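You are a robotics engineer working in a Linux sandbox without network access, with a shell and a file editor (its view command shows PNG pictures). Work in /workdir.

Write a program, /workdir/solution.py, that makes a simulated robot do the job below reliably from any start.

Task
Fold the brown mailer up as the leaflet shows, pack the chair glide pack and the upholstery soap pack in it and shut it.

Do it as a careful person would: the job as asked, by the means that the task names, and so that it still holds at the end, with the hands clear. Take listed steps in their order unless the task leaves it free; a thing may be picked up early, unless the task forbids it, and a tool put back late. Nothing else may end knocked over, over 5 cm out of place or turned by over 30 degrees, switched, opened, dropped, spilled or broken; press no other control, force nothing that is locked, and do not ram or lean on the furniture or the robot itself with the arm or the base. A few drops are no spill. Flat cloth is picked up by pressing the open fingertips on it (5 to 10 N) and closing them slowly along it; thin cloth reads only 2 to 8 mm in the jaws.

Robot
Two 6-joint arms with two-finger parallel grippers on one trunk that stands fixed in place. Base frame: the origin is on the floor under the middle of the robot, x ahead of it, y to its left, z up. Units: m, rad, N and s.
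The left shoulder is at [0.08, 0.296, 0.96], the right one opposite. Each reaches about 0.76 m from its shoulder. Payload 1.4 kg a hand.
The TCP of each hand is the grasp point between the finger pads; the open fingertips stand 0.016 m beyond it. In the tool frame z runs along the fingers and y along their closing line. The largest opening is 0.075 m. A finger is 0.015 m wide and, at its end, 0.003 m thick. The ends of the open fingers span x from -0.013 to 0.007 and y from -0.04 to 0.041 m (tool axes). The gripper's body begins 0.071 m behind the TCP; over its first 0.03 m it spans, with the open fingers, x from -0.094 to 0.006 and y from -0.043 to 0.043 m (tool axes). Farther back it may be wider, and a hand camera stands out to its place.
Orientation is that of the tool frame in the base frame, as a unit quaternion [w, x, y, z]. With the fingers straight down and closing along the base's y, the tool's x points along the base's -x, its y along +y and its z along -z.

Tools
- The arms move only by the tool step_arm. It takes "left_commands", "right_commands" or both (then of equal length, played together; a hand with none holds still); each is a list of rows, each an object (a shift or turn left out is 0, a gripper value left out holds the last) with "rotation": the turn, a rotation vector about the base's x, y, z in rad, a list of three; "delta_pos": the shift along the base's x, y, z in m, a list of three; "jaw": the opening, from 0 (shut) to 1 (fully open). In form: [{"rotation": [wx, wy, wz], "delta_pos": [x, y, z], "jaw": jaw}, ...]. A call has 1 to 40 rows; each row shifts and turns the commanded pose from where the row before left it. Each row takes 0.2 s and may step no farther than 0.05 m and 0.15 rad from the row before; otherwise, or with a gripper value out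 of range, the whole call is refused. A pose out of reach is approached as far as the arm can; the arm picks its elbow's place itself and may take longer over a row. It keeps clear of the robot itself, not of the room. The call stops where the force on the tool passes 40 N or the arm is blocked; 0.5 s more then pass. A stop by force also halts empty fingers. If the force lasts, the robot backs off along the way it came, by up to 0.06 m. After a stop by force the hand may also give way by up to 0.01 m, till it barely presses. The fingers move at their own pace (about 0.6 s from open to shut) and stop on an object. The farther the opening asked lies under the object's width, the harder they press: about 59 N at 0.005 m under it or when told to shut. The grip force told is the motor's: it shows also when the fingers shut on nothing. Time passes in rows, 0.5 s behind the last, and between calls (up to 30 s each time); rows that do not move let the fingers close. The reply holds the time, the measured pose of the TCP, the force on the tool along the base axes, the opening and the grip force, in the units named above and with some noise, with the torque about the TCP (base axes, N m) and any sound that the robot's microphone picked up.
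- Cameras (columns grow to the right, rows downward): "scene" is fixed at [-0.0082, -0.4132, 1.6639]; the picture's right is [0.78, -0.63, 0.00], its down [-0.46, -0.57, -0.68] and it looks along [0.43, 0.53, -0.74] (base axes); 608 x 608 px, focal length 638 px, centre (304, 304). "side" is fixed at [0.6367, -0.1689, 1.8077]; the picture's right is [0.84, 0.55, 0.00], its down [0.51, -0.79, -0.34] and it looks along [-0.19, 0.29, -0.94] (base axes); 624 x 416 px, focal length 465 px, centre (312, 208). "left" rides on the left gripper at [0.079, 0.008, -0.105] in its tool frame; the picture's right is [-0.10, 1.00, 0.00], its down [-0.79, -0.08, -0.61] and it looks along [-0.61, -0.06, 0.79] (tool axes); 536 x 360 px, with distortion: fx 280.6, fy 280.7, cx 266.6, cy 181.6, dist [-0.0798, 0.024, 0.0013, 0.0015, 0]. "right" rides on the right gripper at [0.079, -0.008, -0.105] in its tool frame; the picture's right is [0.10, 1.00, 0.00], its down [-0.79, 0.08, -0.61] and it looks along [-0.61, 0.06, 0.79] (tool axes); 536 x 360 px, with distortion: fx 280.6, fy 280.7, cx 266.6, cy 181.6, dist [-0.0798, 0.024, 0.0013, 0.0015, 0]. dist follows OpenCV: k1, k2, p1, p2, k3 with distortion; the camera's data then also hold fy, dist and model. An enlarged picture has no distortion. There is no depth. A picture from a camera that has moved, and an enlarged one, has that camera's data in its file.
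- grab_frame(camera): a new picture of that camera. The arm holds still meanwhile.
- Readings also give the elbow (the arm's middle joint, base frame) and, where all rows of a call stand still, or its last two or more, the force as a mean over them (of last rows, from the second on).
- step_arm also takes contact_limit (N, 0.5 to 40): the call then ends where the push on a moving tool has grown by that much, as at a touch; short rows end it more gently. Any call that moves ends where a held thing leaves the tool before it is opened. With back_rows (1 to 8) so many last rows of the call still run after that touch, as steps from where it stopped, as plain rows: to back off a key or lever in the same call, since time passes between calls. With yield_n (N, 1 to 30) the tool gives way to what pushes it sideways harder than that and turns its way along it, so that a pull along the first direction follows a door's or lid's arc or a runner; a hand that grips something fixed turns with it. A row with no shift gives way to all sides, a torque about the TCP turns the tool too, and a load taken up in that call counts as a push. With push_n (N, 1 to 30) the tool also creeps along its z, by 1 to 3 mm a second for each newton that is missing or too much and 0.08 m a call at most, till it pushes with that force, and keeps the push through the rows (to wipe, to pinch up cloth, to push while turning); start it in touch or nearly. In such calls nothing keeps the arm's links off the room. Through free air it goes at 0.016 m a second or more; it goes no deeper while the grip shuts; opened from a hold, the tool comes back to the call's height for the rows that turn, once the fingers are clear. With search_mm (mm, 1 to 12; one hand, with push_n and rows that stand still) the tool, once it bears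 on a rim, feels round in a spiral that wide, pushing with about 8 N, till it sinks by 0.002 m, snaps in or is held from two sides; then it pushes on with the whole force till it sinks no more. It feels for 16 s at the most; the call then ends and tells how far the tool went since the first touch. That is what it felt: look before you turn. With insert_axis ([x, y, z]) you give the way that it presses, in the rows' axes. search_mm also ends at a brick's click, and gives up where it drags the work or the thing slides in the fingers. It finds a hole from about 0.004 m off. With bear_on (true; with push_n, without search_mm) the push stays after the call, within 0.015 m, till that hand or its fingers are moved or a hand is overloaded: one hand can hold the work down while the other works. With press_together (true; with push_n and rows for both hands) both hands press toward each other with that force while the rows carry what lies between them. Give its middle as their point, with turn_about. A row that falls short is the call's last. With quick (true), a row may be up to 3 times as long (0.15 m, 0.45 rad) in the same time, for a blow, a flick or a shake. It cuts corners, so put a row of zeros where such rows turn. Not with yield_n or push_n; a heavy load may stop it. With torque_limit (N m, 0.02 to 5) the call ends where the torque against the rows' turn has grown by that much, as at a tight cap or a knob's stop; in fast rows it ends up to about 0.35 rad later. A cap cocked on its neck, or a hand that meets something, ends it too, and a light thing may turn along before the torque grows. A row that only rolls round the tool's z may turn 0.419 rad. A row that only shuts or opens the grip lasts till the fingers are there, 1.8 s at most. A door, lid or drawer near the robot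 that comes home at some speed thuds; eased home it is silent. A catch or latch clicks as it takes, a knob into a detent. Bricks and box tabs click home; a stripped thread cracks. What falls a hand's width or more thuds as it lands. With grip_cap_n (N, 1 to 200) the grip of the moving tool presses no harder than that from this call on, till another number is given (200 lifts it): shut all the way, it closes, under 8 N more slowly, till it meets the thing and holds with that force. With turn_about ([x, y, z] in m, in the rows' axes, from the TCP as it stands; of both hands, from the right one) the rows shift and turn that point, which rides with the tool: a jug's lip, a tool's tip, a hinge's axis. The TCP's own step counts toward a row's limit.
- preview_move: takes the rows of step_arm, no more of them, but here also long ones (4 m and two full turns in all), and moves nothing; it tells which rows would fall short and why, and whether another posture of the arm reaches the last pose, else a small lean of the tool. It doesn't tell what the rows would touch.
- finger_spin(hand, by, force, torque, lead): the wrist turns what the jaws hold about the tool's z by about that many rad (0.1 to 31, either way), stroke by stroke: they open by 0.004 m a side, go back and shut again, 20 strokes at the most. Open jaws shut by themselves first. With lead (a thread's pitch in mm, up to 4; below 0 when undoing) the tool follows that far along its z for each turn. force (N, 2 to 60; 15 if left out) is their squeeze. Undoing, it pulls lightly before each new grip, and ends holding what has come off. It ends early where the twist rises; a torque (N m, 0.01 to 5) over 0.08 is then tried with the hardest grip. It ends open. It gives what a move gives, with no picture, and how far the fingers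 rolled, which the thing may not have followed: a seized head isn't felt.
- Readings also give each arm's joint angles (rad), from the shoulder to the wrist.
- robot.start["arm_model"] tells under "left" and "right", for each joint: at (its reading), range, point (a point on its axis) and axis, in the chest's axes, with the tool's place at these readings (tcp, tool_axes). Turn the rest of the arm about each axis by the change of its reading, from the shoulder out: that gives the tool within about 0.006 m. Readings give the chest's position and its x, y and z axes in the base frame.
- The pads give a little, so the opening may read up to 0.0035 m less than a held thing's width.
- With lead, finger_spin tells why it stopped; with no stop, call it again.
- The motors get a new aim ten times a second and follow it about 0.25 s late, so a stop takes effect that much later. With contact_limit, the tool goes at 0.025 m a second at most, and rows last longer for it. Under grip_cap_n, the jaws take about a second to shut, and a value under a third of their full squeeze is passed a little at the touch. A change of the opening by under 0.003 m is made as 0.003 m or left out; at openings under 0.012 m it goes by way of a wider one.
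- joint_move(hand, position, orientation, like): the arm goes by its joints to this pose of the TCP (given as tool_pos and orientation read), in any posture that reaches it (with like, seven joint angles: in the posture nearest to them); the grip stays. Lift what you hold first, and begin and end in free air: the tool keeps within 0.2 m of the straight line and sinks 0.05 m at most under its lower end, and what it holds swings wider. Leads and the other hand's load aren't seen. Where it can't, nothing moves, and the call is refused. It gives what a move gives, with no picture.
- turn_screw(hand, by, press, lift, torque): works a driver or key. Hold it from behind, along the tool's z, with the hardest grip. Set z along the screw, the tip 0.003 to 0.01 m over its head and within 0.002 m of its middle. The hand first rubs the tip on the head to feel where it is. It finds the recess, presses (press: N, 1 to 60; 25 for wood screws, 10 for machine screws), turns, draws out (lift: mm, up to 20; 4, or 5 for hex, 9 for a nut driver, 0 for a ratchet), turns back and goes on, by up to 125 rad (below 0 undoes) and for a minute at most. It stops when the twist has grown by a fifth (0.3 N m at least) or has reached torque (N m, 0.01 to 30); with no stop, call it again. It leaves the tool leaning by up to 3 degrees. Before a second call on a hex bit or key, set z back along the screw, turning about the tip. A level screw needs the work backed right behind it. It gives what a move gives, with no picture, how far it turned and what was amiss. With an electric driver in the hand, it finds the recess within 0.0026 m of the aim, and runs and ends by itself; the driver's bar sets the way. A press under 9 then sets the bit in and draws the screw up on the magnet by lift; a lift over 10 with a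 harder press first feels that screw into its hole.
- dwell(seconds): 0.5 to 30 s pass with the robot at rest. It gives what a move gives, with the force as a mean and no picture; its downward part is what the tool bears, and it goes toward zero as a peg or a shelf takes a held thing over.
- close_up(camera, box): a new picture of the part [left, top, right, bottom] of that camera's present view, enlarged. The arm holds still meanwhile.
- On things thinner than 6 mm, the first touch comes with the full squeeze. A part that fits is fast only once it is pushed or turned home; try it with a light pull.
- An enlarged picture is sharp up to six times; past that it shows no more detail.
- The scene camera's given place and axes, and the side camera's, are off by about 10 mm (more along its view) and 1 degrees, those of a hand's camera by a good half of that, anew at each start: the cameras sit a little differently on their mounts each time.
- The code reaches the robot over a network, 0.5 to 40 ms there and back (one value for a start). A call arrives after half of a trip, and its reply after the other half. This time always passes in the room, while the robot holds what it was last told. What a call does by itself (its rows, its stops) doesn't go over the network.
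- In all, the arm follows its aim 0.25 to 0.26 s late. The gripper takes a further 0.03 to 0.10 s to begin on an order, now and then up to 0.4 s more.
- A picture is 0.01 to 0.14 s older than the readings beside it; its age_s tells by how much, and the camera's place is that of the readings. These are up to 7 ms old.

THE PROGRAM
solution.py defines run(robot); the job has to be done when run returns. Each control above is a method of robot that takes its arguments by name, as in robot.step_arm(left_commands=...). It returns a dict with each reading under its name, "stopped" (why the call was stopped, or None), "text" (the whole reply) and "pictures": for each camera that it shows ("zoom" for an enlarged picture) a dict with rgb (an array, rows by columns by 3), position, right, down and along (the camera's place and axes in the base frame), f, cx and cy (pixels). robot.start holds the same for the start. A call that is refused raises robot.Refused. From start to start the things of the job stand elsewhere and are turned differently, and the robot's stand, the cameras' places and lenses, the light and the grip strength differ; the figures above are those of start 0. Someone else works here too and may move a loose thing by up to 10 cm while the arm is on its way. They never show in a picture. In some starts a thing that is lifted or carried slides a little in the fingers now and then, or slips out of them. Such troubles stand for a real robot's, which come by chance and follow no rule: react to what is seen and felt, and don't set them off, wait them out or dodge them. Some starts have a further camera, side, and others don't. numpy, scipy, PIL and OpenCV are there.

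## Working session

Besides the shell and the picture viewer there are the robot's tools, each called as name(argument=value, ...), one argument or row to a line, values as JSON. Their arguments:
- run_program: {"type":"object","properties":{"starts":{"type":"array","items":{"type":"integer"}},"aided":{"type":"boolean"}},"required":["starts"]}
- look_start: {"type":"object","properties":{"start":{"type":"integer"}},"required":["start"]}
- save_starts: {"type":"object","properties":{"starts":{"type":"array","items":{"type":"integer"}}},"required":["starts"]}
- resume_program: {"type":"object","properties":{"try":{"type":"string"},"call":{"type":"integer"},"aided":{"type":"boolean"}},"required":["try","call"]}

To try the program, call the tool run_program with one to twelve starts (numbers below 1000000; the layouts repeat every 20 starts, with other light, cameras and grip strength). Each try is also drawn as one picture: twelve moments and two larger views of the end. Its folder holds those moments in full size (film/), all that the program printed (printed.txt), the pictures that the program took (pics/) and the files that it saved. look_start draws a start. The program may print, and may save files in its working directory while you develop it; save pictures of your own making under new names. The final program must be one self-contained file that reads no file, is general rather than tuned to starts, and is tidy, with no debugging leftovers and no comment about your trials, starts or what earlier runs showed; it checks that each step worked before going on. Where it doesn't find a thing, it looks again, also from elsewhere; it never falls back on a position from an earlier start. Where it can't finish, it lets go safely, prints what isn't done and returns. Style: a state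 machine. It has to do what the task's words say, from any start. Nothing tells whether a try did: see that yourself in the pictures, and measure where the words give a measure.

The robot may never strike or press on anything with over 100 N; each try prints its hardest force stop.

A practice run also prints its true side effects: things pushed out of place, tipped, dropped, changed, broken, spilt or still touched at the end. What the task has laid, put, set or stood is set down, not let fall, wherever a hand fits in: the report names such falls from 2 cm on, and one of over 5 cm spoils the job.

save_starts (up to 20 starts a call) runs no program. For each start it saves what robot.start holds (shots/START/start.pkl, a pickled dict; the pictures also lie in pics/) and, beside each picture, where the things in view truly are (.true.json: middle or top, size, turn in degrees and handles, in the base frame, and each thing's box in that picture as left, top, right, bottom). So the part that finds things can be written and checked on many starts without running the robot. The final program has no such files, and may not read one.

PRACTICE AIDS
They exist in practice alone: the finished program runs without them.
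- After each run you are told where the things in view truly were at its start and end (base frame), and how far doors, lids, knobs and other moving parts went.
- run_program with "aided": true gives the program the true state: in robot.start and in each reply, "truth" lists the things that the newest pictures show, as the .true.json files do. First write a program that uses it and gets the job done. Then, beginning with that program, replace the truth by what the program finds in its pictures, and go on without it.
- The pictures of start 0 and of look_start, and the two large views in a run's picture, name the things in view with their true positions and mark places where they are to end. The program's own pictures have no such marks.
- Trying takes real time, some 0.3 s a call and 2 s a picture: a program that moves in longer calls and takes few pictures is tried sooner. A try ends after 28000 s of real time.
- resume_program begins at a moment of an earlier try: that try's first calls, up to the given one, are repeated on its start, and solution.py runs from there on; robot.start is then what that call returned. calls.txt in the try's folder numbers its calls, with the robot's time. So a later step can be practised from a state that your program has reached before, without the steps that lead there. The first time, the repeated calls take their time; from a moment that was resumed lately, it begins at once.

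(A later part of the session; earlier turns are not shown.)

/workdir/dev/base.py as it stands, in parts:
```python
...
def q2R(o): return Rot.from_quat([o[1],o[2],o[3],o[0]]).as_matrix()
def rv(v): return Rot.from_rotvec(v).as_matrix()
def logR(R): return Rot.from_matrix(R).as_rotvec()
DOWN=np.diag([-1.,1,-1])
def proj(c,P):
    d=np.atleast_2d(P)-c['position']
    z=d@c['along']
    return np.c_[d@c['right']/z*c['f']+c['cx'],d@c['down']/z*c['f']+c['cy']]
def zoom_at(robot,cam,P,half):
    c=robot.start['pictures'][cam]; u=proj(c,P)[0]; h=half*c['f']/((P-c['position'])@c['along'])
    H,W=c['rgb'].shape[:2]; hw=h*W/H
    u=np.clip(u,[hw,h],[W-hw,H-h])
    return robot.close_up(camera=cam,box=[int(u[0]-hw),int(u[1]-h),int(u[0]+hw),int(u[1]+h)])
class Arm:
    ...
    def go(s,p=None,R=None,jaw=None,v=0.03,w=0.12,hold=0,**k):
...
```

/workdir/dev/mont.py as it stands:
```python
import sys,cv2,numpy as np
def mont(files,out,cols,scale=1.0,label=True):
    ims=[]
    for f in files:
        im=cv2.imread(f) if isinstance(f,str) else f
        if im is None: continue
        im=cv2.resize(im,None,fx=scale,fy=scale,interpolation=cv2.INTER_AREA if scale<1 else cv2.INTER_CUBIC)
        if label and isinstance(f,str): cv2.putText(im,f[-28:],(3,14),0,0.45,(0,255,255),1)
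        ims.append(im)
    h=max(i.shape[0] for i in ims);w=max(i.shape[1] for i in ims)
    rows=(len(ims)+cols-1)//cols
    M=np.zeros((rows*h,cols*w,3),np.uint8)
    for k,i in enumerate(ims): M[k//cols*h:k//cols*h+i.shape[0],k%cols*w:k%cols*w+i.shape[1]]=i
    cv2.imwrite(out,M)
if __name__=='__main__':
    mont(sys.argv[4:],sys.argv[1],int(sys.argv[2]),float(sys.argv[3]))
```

```bash
cd /workdir; head -32 runs/003_start9/printed.txt; ls runs/003_start9/pics | grep png | tr '\n' ' '; cd runs/003_start9/pics; python3 /workdir/dev/mont.py /workdir/v/a.png 4 0.8 001_zoom.png 002_zoom.png 004_zoom.png 005_zoom.png 007_zoom.png 008_zoom.png 010_zoom.png 011_zoom.png 013_zoom.png 014_zoom.png 016_zoom.png 006_left.png
```

```text
left t 3.4 cmd [0.42 0.12 0.95] err [ 3.2 -0.2  2.2] [-1.3 -1.4 -0.9] F [-7.1, 3.0, -2.5] None []
left t 5.0 cmd [0.42 0.12 0.82] err [-1.4 -0.4 10. ] [-0.3  0.7 -0.3] F [0.8, 0.7, 1.7] None []
left t 5.7 cmd [0.42 0.12 0.82] err [ 3.  -2.5  9. ] [-0.8 -0.5 -0.3] F [1.4, -0.6, 1.9] None []
left t 7.3 cmd [0.42 0.12 0.82] err [ 3.3 -2.3  8.3] [-0.8 -0.5 -0.3] F [1.0, 0.1, 1.5] None []
left t 9.4 cmd [0.42 0.12 0.82] err [ 3.1 -2.   8.1] [-0.8 -0.5 -0.2] F [0.0, 0.5, 1.4] None []
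left t 13.7 cmd [0.42 0.12 0.82] err [-2.3 -0.3 -6.5] [-0.1  1.4 -0.5] F [5.4, -2.4, -0.5] None []
left t 16.0 cmd [0.42 0.12 0.82] err [-2.4  0.3 -6.4] [-0.2  1.3 -0.4] F [4.9, -2.0, -1.5] None []
left t 22.9 cmd [0.42 0.12 0.82] err [-2.2  2.1 -7.9] [0.5 1.5 0.9] F [6.4, -3.9, -1.8] None []
left t 26.4 cmd [0.42 0.12 0.82] err [ 2.8 -2.2  4.4] [-0.6 -0.6 -2.5] F [-0.1, -0.1, 0.6] None []
left t 27.4 cmd [0.47 0.12 0.82] err [ 6.2 -6.4  5.6] [-1.3 -2.2  0.7] F [-6.3, 1.8, -0.7] None []
left t 28.4 cmd [0.42 0.12 0.82] err [-4.4  2.6 -4.2] [ 0.6  2.2 -0.5] F [7.4, -3.4, -0.1] None []
left t 29.4 cmd [0.42 0.17 0.82] err [-5.1 -1.5 -7.4] [0.5 2.2 1.1] F [7.5, -1.6, -1.2] None []
left t 30.3 cmd [0.42 0.12 0.82] err [ 4.3 -0.8  5.2] [-1.  -1.5 -1.1] F [-6.8, 2.3, 0.8] None []
left t 31.3 cmd [0.42 0.12 0.87] err [ -0.1  -0.8 -15.2] [ 0.1  1.  -0.5] F [0.8, 0.1, -2.2] None []
left t 32.2 cmd [0.42 0.12 0.82] err [-0.1 -0.3 12.8] [-0.3  0.2 -0.5] F [-0.6, 0.3, 1.8] None []
left t 33.0 cmd [0.42  0.12  0.822] err [ 3.6 -2.1  9. ] [-0.6 -0.6 -0.5] F [-0.7, -0.1, 2.6] None []
left t 33.7 cmd [0.42  0.12  0.824] err [ 3.4 -2.2  7.1] [-0.6 -0.6 -0.5] F [0.3, 0.1, 1.4] None []
left t 34.5 cmd [0.42  0.12  0.826] err [ 3.2 -1.9  5.2] [-0.6 -0.5 -0.5] F [-1.2, 1.1, 0.7] None []
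left t 35.2 cmd [0.42  0.12  0.824] err [ 3.5 -2.   7.1] [-0.6 -0.6 -0.5] F [0.0, 0.2, 1.2] None []
left t 36.0 cmd [0.42  0.12  0.822] err [ 3.6 -2.   8.9] [-0.6 -0.6 -0.5] F [-0.8, 0.2, 0.8] None []
left t 36.7 cmd [0.42 0.12 0.82] err [ 2.3 -1.   9.4] [-0.5 -0.3 -0.3] F [1.5, 0.4, 1.8] None []
left t 37.5 cmd [0.422 0.12  0.82 ] err [-0.1 -1.1  8.7] [-0.5 -0.3 -0.3] F [-3.6, 1.6, 1.2] None []
left t 38.2 cmd [0.424 0.12  0.82 ] err [-3.1 -0.1  4.7] [-0.2  0.3 -0.3] F [-8.4, 3.3, 0.6] None []
left t 39.0 cmd [0.422 0.12  0.82 ] err [-0.3 -0.9  5. ] [-0.2  0.2 -0.3] F [-0.9, 0.6, 0.4] None []
left t 39.8 cmd [0.42 0.12 0.82] err [ 1.5 -1.3  5. ] [-0.3  0.1 -0.5] F [0.2, 0.2, 1.0] None []
left t 44.0 cmd [0.42 0.12 0.72] err [ 4.7 -3.  38.8] [-0.6 -0.6 -0.5] F [-0.9, -0.2, 2.0] stopped in row 19 (left hand): the force on the tool changed by as much as was asked; the commanded pose now lies on the row's line, as far along as the tool got []
time_s: 44.0
left_tool_pos: [0.4247, 0.117, 0.7588]
left_orientation: [0.005, 0.004, 1.0, -0.005]
left_wrist_force: [-0.9, -0.2, 2.0]
left_ft_torque: [0.04, -0.09, -0.02]
left_gripper_width: 0.0
000_left.png 000_right.png 000_scene.png 000_side.png 006_zoom.png 007_zoom.png 008_left.png 010_zoom.png 011_zoom.png 012_left.png 015_zoom.png 016_zoom.png 017_left.png 019_zoom.png 020_zoom.png 021_left.png 024_zoom.png 025_zoom.png 026_left.png 050_zoom.png [ WARN:0@0.024] global loadsave.cpp:275 findDecoder imread_('001_zoom.png'): can't open/read file: check file path/integrity
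[ WARN:0@0.024] global loadsave.cpp:275 findDecoder imread_('002_zoom.png'): can't open/read file: check file path/integrity
[ WARN:0@0.024] global loadsave.cpp:275 findDecoder imread_('004_zoom.png'): can't open/read file: check file path/integrity
[ WARN:0@0.024] global loadsave.cpp:275 findDecoder imread_('005_zoom.png'): can't open/read file: check file path/integrity
[ WARN:0@0.054] global loadsave.cpp:275 findDecoder imread_('008_zoom.png'): can't open/read file: check file path/integrity
[ WARN:0@0.104] global loadsave.cpp:275 findDecoder imread_('013_zoom.png'): can't open/read file: check file path/integrity
[ WARN:0@0.104] global loadsave.cpp:275 findDecoder imread_('014_zoom.png'): can't open/read file: check file path/integrity
[ WARN:0@0.129] global loadsave.cpp:275 findDecoder imread_('006_left.png'): can't open/read file: check file path/integrity
```

View /workdir/v/a.png

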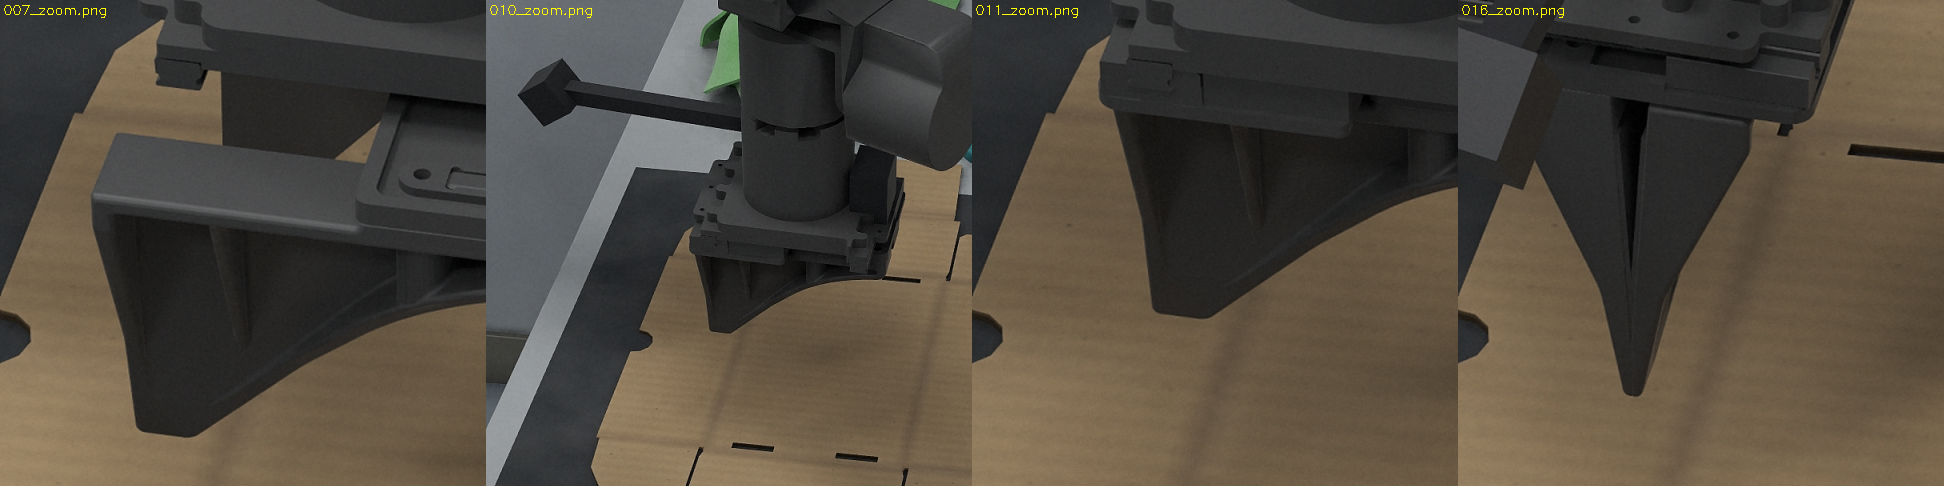

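```bash
cd /workdir; cat >> dev/base.py <<'E'
def Rx(a): c,s=np.cos(a),np.sin(a); return np.array([[1,0,0],[0,c,-s],[0,s,c]])
def Ry(a): c,s=np.cos(a),np.sin(a); return np.array([[c,0,s],[0,1,0],[-s,0,c]])
def Rz(a): c,s=np.cos(a),np.sin(a); return np.array([[c,-s,0],[s,c,0],[0,0,1]])
H=np.pi/2
SIDE={'left':1,'right':-1}
QLO=np.array([-2.583,-1.536,0.035,-1.536,0.035,-2.059]);QHI=np.array([3.019,2.059,3.054,1.536,3.107,2.059])
WRIST=np.array([0.044,0,0.1663])
def chain(h,q):
    s=SIDE[h];R1=Rz(-s*q[0]);p1=np.array([0.06,0.3*s,0.96]);p2=p1+R1@[0.02,0,0]
    R2=R1@Ry(q[1]);p3=p2+R2@[0,0,0.264];R3=R2@Ry(q[2]-H);p4=p3+R3@[0.245,0,0.06]
    R4=R3@Ry(q[3]-H);w=p4+R4@[0,0,-0.074];R5=R4@Rx(s*(q[4]-H));R=R5@Rz(s*q[5])@DOWN
    return np.array([p1,p2,p3,p4,w,w]),np.array([[0,0,-s],R1[:,1],R1[:,1],R1[:,1],s*R4[:,0],s*R5[:,2]]),w+R@WRIST,R
def fk(h,q): return chain(h,q)[2:]
def ik(h,p,R):
    s=SIDE[h];w=p-R@WRIST-[0.06,0.3*s,0.96];az=np.arctan2(w[1],w[0]);M=Rz(-az)@R@DOWN
    phi=np.arctan2(M[0,2],M[2,2]);b=np.arcsin(np.clip(-M[1,2],-1,1));c=np.arctan2(M[1,0],M[1,1])
    r=np.hypot(w[0],w[1])-0.02+0.074*np.sin(phi);z=w[2]+0.074*np.cos(phi)
    l1,l2=0.264,np.hypot(0.245,0.06);co=(r*r+z*z-l1*l1-l2*l2)/(2*l1*l2)
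    if abs(co)>1: return None
    e=np.arccos(co);q2=np.arctan2(r,z)-np.arctan2(l2*np.sin(e),l1+l2*co);q3=e+np.arctan2(0.06,0.245)
    return np.array([-s*az,q2,q3,phi-q2-q3+2*H,s*b+H,s*c])
def ok(q,m=0.0): return q is not None and (q>QLO+m).all() and (q<QHI-m).all()
def joints(r,h): return np.array(r[h+'_joint angles'])[[0,1,3,4,5,6]]
E
cat > dev/t.py <<'E'
from base import *
for s in (0,7,15):
  st=pickle.load(open(f'../shots/{s}/start.pkl','rb'))
  for h in SIDE:
    q=joints(st,h);p,R=fk(h,q);print(p-st[h+'_tool_pos'],ik(h,np.array(st[h+'_tool_pos']),q2R(st[h+'_orientation']))-q)
E
cd dev; python3 t.py; cd ..
cat dev/base.py > solution.py; cat >> solution.py <<'E'
def run(robot):
    import io,contextlib
    T={t['name']:t for t in robot.start['truth']};m=T['brown mailer'];C=np.array(m['centre']);Rm=Rz(np.radians(m['yaw']))
    A={h:Arm(robot,h) for h in SIDE};log=[];rng=np.random.default_rng(0)
    home={'left':[0.2,0.52,0.99],'right':A['right'].p.copy()}
    with contextlib.redirect_stdout(io.StringIO()):
      A['left'].go(home['left'],Rz(1.0)@DOWN,jaw=1)
      pics=[]
      for cam in ('side','scene'):
        pics.append(zoom_at(robot,cam,C+Rm@[0,0.08,0],0.27)['pictures']['zoom'])
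      for u,v in ((-.13,-.03),(.13,-.03),(-.08,.19),(.08,.19)):
        pics.append(zoom_at(robot,'side',C+Rm@[u,v,0],0.125)['pictures']['zoom'])
      for h in SIDE:
        a=A[h];n=0;qp=ik(h,a.p,a.R)
        while n<(26 if h=='left' else 18):
            tilt=rng.uniform(0,0.75);az=rng.uniform(-np.pi,np.pi);yaw=rng.uniform(-2.2,2.2)+(0 if h=='left' else 1)
            R=rv([tilt*np.cos(az),tilt*np.sin(az),0])@Rz(yaw)@DOWN
            cam=R@[0.079,0,-0.105];d=R@[-0.3,0,0.95];d2=R@[-0.61,0,0.79]
            if d[2]>-0.6: continue
            z=rng.uniform(0.81,0.93);aim=C+Rm@[rng.uniform(-.08,.08),rng.uniform(-.03,.1),0]
            p=aim+d*(z+cam[2]-aim[2])/d[2]-cam
            q=ik(h,p,R)
            if not ok(q,0.1) or q[2]<0.55 or p[1]>0.33 or (p+cam)[0]<0.24 or (p+cam)[2]<0.84 or p[0]>C[0]+0.15 or (p-R@WRIST)[1]>0.36 or (p-R@WRIST)[0]<0.25: continue
            if n and np.abs(q-qp).max()>1.5: continue
            N=int(np.abs(q-qp).max()/0.09)+2;rows=[]
            for k in range(1,N+1):
                pk,Rk=fk(h,qp+(q-qp)*k/N);rows.append({'delta_pos':list(pk-a.p),'rotation':list(logR(Rk@a.R.T)),'jaw':1 if n%3 else 0});a.p,a.R=pk,Rk
            for i in range(0,len(rows),40): r0=robot.step_arm(**{h+'_commands':rows[i:i+40]},quick=True)
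            r=robot.dwell(seconds=1.0)
            g=robot.grab_frame(camera=h)
            log.append(dict(h=h,q=q,qp=qp,r0=r0,r=r,pic=g['pictures'][h]));qp=q;n+=1
        if h=='left':
            a.go(a.p*[1,1,0]+[0,0,0.97]);a.go(home[h],Rz(1.0)@DOWN)
    pickle.dump(dict(pics=pics,log=log,truth=T,start=robot.start),open('cal.pkl','wb'))
E
```

```text
[-0.0003 -0.0002 -0.0002] [-0.0002 -0.0004 -0.0006 -0.0006  0.0017  0.0008]
[ 0.0001  0.0001 -0.0002] [-0.0012  0.0008 -0.0016  0.0018 -0.0012 -0.0001]
[-0.0001  0.0004  0.0001] [ 0.0003 -0.0002  0.0005 -0.0013 -0.0017  0.0004]
[-0.     -0.0001 -0.0002] [-0.0006 -0.0009  0.0001  0.     -0.002  -0.0006]
[-0. -0.  0.] [-0.     -0.0012  0.0013 -0.0016 -0.0003 -0.002 ]
[0.0002 0.0004 0.    ] [-0.001  -0.0011  0.0012 -0.0008  0.0006 -0.0019]
```

run_program(
  starts=[9],
  aided=true,
)

```text
start 9: the program ran to its end; ended at 197 s after 141 calls; force stops 0; side effects: none; picture: runs/004_start9/film.png
truly, at the start (base frame, m): brown mailer middle [0.471, 0.198, 0.742], turned -90.0 degrees; chair glide pack middle [0.703, -0.254, 0.749], turned -159.0 degrees; brown mailer inside top [0.475, 0.198, 0.743], turned -90.0 degrees; upholstery soap pack middle [0.686, -0.116, 0.749], turned -6.0 degrees; green cloth middle [0.403, 0.527, 0.763], its own corners [[0.314, 0.554, 0.742], [0.399, 0.488, 0.741], [0.333, 0.481, 0.747], [0.495, 0.652, 0.745]], 22% lying open; brown mailer left front ear middle [0.385, 0.313, 0.742], turned to -0.0 degrees (shut 90.0, open 0.0); brown mailer left inner wall middle [0.472, 0.392, 0.741], turned to 0.0 degrees (shut 90.0, open 0.0); white tray middle [0.435, -0.235, 0.752], turned -90.0 degrees; brown mailer left wall top middle [0.471, 0.357, 0.742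], turned to 0.0 degrees (shut 90.0, open 0.0); teal lint roller middle [0.55, 0.455, 0.832], turned -90.0 degrees; brown mailer left outer wall middle [0.471, 0.323, 0.742], turned to -0.0 degrees (shut 90.0, open 0.0); sticky roll middle [0.55, 0.555, 0.79], turned -90.0 degrees; brown mailer front wall middle [0.383, 0.198, 0.742], turned to 0.0 degrees (shut 90.0, open 0.0); brown mailer left back ear middle [0.558, 0.312, 0.742], turned to 0.0 degrees (shut 90.0, open 0.0); clear cover middle [0.635, 0.525, 0.8], turned -90.0 degrees
truly, at the end (base frame, m): brown mailer middle [0.471, 0.198, 0.742], turned -90.0 degrees; chair glide pack middle [0.703, -0.254, 0.749], turned -159.0 degrees; brown mailer inside top [0.475, 0.198, 0.743], turned -90.0 degrees; upholstery soap pack middle [0.686, -0.116, 0.749], turned -6.0 degrees; brown mailer right outer wall middle [0.47, 0.073, 0.742], turned to 0.0 degrees (shut 90.0, open 0.0); brown mailer right front ear middle [0.384, 0.083, 0.742], turned to 0.0 degrees (shut 90.0, open 0.0); brown mailer right wall top middle [0.47, 0.038, 0.742], turned to 0.0 degrees (shut 90.0, open 0.0); brown mailer right inner wall middle [0.47, 0.003, 0.742], turned to 0.0 degrees (shut 90.0, open 0.0); brown mailer right back ear middle [0.557, 0.082, 0.742], turned to -0.0 degrees (shut 90.0, open 0.0); brown mailer front wall middle [0.383, 0.198, 0.742], turned to 0.0 degrees (shut 90.0, open 0.0); brown mailer back wall middle [0.559, 0.197, 0.742], turned to 0.0 degrees (shut 90.0, open 0.0); brown mailer right lid wing middle [0.645, 0.092, 0.742], turned to 0.0 degrees (shut 90.0, open 0.0); brown mailer left front ear middle [0.385, 0.313, 0.742], turned to -0.0 degrees (shut 90.0, open 0.0); brown mailer lid middle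 [0.645, 0.197, 0.742], turned to -0.0 degrees (shut 90.0, open 0.0); brown mailer left outer wall middle [0.471, 0.323, 0.742], turned to -0.0 degrees (shut 90.0, open 0.0); brown mailer left back ear middle [0.558, 0.312, 0.742], turned to 0.0 degrees (shut 90.0, open 0.0)
truly, parts that move: brown mailer left front ear turns from 90 (shut) to 0 (open) degrees: -0 at the start, -0 to -0 on the way, -0 at the end; brown mailer left inner wall turns from 90 (shut) to 0 (open) degrees: 0 at the start, 0 to 0 on the way, 0 at the end; brown mailer left wall top turns from 90 (shut) to 0 (open) degrees: 0 at the start, 0 to 0 on the way, 0 at the end; brown mailer left outer wall turns from 90 (shut) to 0 (open) degrees: -0 at the start, -0 to -0 on the way, -0 at the end; brown mailer front wall turns from 90 (shut) to 0 (open) degrees: 0 at the start, 0 to 0 on the way, 0 at the end; brown mailer left back ear turns from 90 (shut) to 0 (open) degrees: 0 at the start, 0 to 0 on the way, 0 at the end; brown mailer right back ear turns from 90 (shut) to 0 (open) degrees: -0 at the start, -0 to -0 on the way, -0 at the end; brown mailer right outer wall turns from 90 (shut) to 0 (open) degrees: 0 at the start, 0 to 0 on the way, 0 at the end
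```

```bash
ls /workdir/runs/*/ | tail; cd /workdir/runs/004*; python3 /workdir/dev/mont.py /workdir/v/a.png 3 1 pics/*zoom.png;  python3 /workdir/dev/mont.py /workdir/v/b.png 7 0.5 pics/*left.png pics/*right.png
```

```text
solution.py

/workdir/runs/004_start9/:
cal.pkl
calls.txt
film
film.png
pics
printed.txt
solution.py
```

View /workdir/v/a.png

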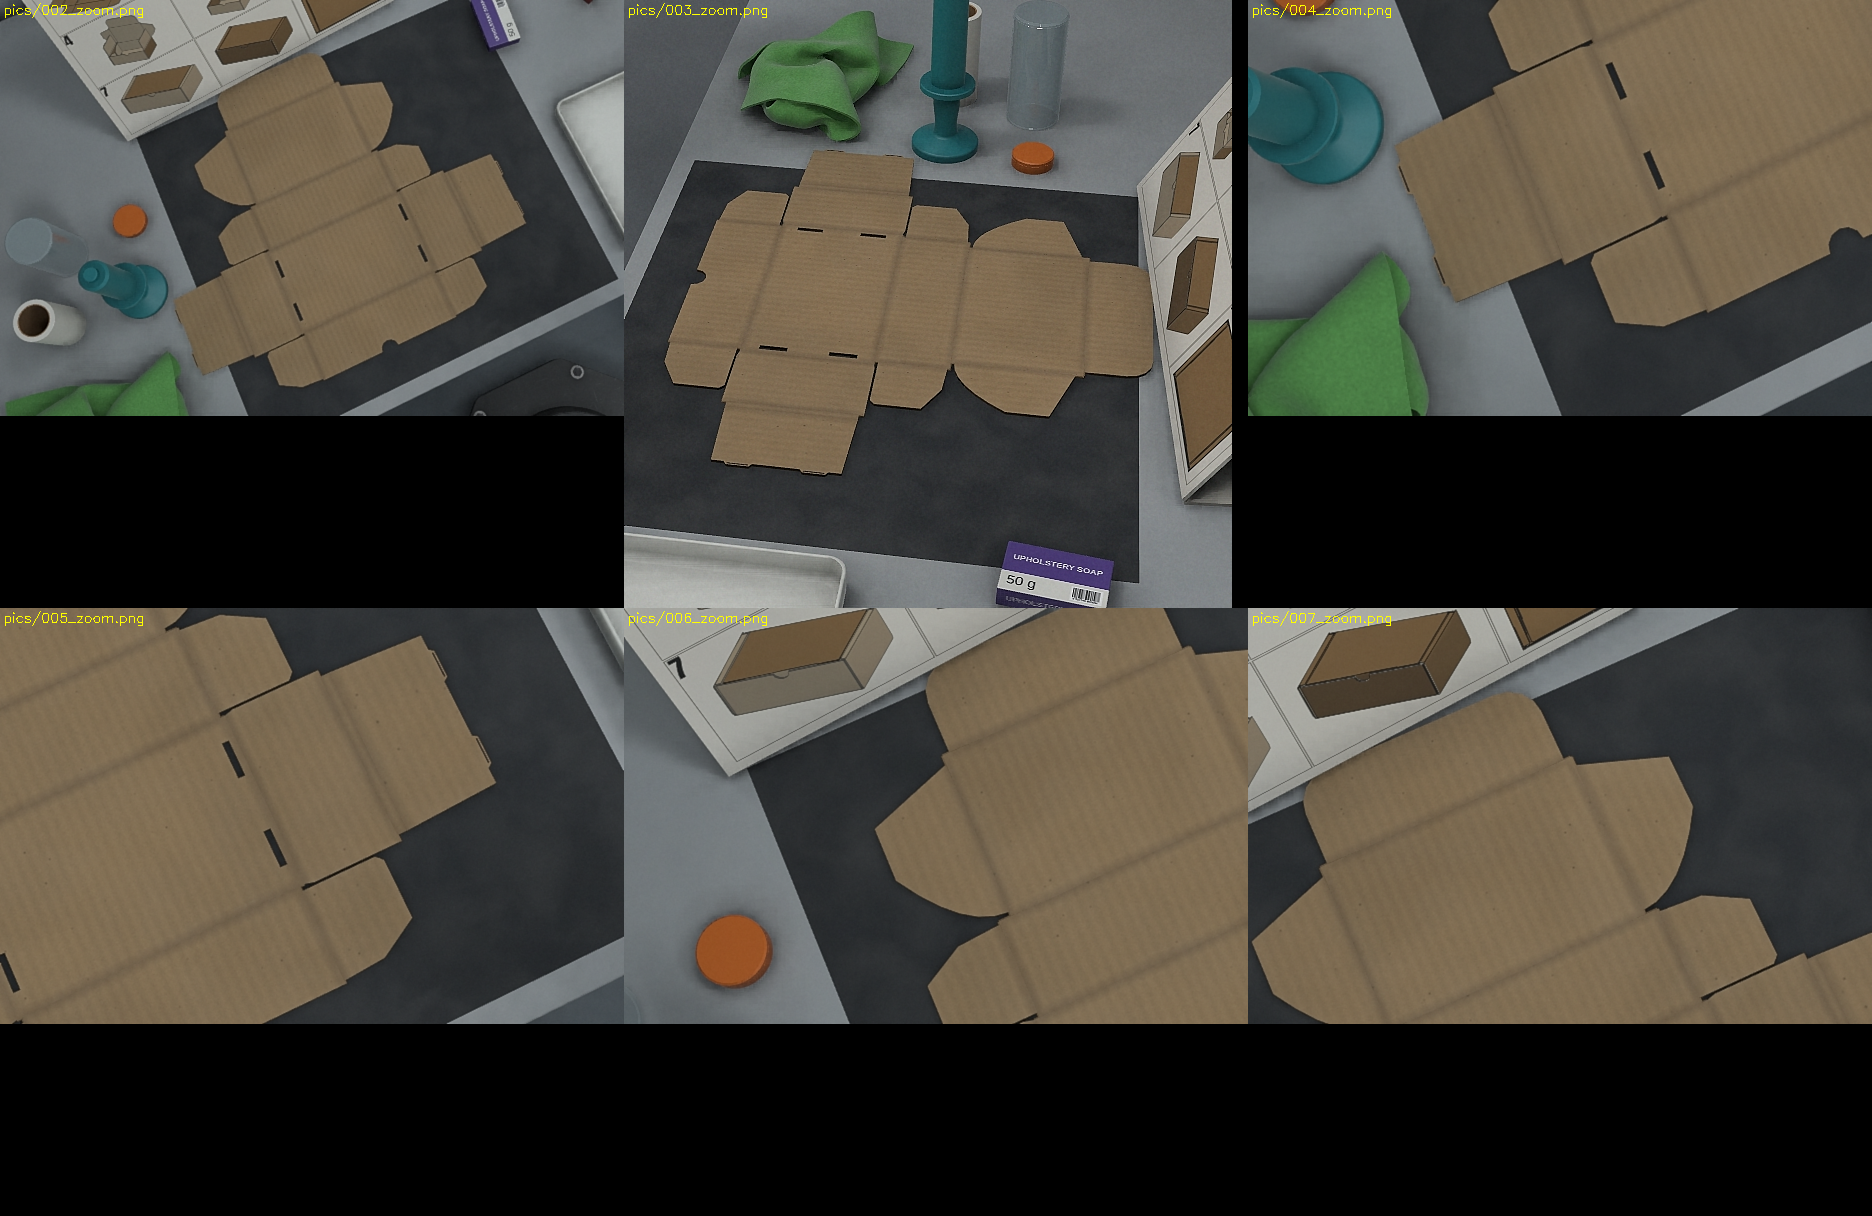

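View /workdir/v/b.png

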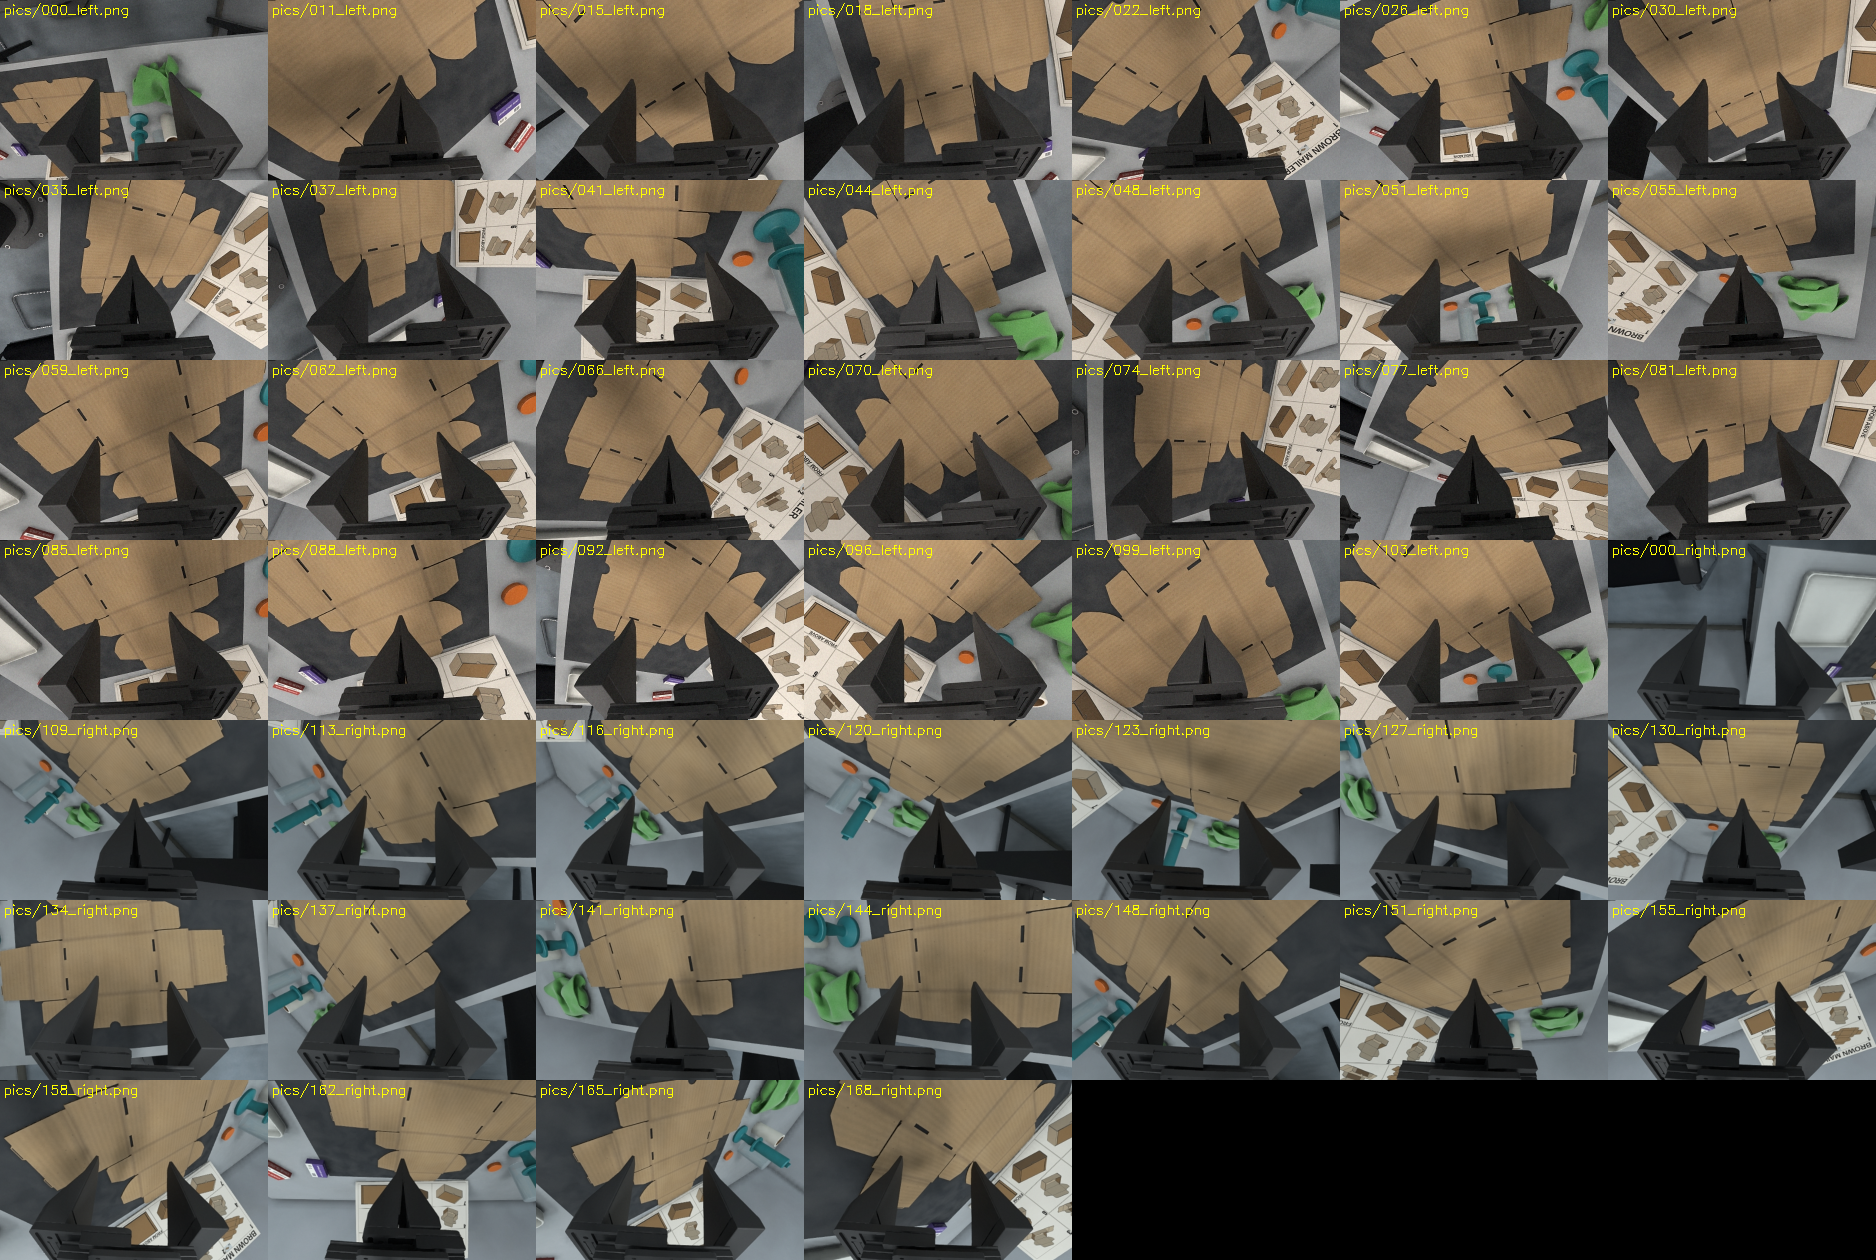

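```bash
cd /workdir/dev; cat > t.py <<'E'
from base import *
D=pickle.load(open('../runs/004_start9/cal.pkl','rb'))
for h in SIDE:
  E=[];S=[]
  for l in D['log']:
    if l['h']!=h: continue
    e0=joints(l['r0'],h)-l['q'];e=joints(l['r'],h)-l['q'];d=l['q']-l['qp']
    E.append(e);S.append(d)
    if h=='left': print((d).round(2),(e*1e3).round(),((e0-e)*1e3).round())
  E=np.array(E);S=np.array(S)
  for j in range(6):
    k=np.abs(S[:,j])>0.08;A=np.c_[np.sign(S[k,j]),np.ones(k.sum())];x=np.linalg.lstsq(A,E[k,j],rcond=None)[0];print(h,j,x*1e3,(E[k,j]-A@x).std()*1e3)
m=D['truth']['brown mailer'];C=np.array(m['centre']);C[2]=0.743;Rm=Rz(np.radians(m['yaw']))
u,v=np.meshgrid(np.arange(-.25,.25,.0003),np.arange(.31,-.14,-.0003))
P=C+np.c_[u.ravel(),v.ravel(),0*u.ravel()]@Rm.T
out=np.zeros(u.shape+(3,),np.uint8)
for p in [D['pics'][0]]+D['pics'][2:]:
    x=proj(p,P).astype('f4').reshape(u.shape+(2,))
    im=cv2.remap(p['rgb'],x[...,0],x[...,1],cv2.INTER_CUBIC);k=(x[...,0]>2)&(x[...,0]<620)&(x[...,1]>2)&(x[...,1]<412);out[k]=im[k]
cv2.imwrite('../v/rect.png',out[...,::-1])
E
python3 t.py
```

```text
[ 1.56  0.58  0.07 -1.03  0.29 -1.52] [  5. -26.  -2.  22.  -9.  17.] [-4. -1.  0. 12. -9. 21.]
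[-0.04  0.21 -0.54  0.72 -0.07 -0.03] [  6. -25.  29. -18.  13.  14.] [  0.  -3.   0. -20.   2.   2.]
[ 0.19 -0.3   0.33 -0.03  0.29  0.66] [ -4.  20.  -5.   6. -14. -10.] [ -2.   4.  -4.   3.  -8. -19.]
[-0.29 -0.23  0.15 -0.18 -0.15  0.79] [  4.  25. -17.  15.  15.  -6.] [  0.   0.  -2.   6.   2. -28.]
[-0.37 -0.1   0.13  0.02 -0.5  -0.04] [  2.  24. -11.  -8.   9.  10.] [ 2.  3. -5.  0. 21.  0.]
[ 0.17  0.11  0.01 -0.21  0.11 -1.42] [ -4. -16. -10.  16.  -8.  11.] [-2.  0.  0.  7. -1. 28.]
[ 0.12 -0.44  0.39 -0.04  0.19  0.75] [ -8.  16. -11.  13. -13. -10.] [-2.  4. -7.  5. -2. -7.]
[ 0.55  0.39 -0.28  0.04  0.56  0.23] [ -1. -16.  18.  -9. -20.  -4.] [ -4.  -2.   3.  -7. -21.  -9.]
[-0.92  0.2  -0.32 -0.04 -0.87  0.71] [  0. -25.  20.   3.  14.  -9.] [  5.   0.   0.   0.  21. -16.]
[-0.1   0.12 -0.3   0.63 -0.27  0.94] [  2. -24.  23. -13.  11. -15.] [  0.  -2.   1. -14.   7. -21.]
[ 0.24  0.01  0.23 -0.28  0.48  0.12] [ -6. -21. -14.  12. -12. -14.] [  0.   0.  -2.  11. -21.  -3.]
[ 0.21  0.17 -0.26  0.21  0.27  0.43] [ -6. -29.  24. -16. -19. -10.] [  0.  -1.   4. -14. -12. -21.]
[-0.15 -0.79  1.02 -0.84 -0.11 -0.32] [  2.  17. -12.  17.   5.   8.] [ 1.  2. -2. 19.  3.  8.]
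[ 0.16  0.8  -1.17  0.87 -0.16 -1.28] [ -5. -24.  23. -14.   7.  11.] [  0.  -5.  12. -14.   5.  16.]
[-0.16 -0.33  0.37 -0.3  -0.14 -0.31] [  2.  23. -10.  14.  10.   9.] [ 2.  3. -8. 15.  8. 14.]
[ 0.36 -0.14  0.21 -0.    0.56  0.03] [ -6.  21.  -6.  12. -16.  -9.] [ -2.   3. -11.   4. -26.  -1.]
[-0.6   0.49 -0.65  0.34 -0.89  1.13] [ -1. -16.  16. -15.  10. -13.] [  4.  -2.   5.  -9.  23. -24.]
[ 0.88 -0.47  0.78 -0.46  1.08 -1.26] [ -3.  22. -10.  15. -21.  14.] [ -2.   2.   0.   9. -19.  24.]
[-0.9  -0.14  0.19 -0.14 -1.15 -0.29] [ 2. 17. -7. 12. 11.  5.] [ 4.  2. -4.  7. 32. 10.]
[ 0.61  0.23 -0.38  0.09  0.68 -0.34] [ -4. -17.  21. -20. -12.   5.] [ -2.  -2.   0.  -4. -17.  11.]
[-0.31  0.33 -0.62  0.57 -0.29  0.95] [  0. -27.  29. -16.   7. -10.] [  1.  -2.   2. -14.   9. -24.]
[-0.09  0.16 -0.19 -0.06  0.08 -0.1 ] [ -1. -13.   1.  10. -14.   8.] [ 2. -3. 12.  3.  0.  6.]
[ 0.15 -0.67  0.9  -0.39  0.05 -0.51] [ -8.  23.  -9.  12. -15.   8.] [ 0.  0. -3. 12.  0. 13.]
[-0.38  0.23 -0.22  0.03 -0.26  1.33] [  3. -19.  20. -14.  10. -12.] [  0.   0.   2.  -4.   7. -27.]
[ 0.25  0.28 -0.21  0.25 -0.01  0.59] [ -5. -20.  17. -14.  12.  -9.] [ -2.  -3.   9. -16.   0. -22.]
[-0.   -0.33  0.35 -0.26  0.26 -0.08] [-3. 22. -5.  4. -9. 11.] [  0.   3.  -5.  21. -14.   3.]
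left 0 [-2.7014 -1.4233] 2.53733396152618
left 1 [-21.0687  -0.0341] 4.097047156419969
left 2 [-14.9473   5.1023] 5.517149355836815
left 3 [-14.7721  -0.8503] 3.6081609426590733
left 4 [-11.9058  -2.1477] 3.7221865270454466
left 5 [-9.7044 -0.3475] 3.302358640092202
right 0 [-3.3059  0.468 ] 2.4139023901948806
right 1 [-27.4009  -0.2798] 6.483988973314567
right 2 [-22.4544   8.3661] 10.45282736119986
right 3 [-17.2669  -4.4111] 4.589075978718071
right 4 [-9.113  -0.3288] 3.067145861079781
right 5 [-13.01    -0.6996] 2.1901879279111904
```

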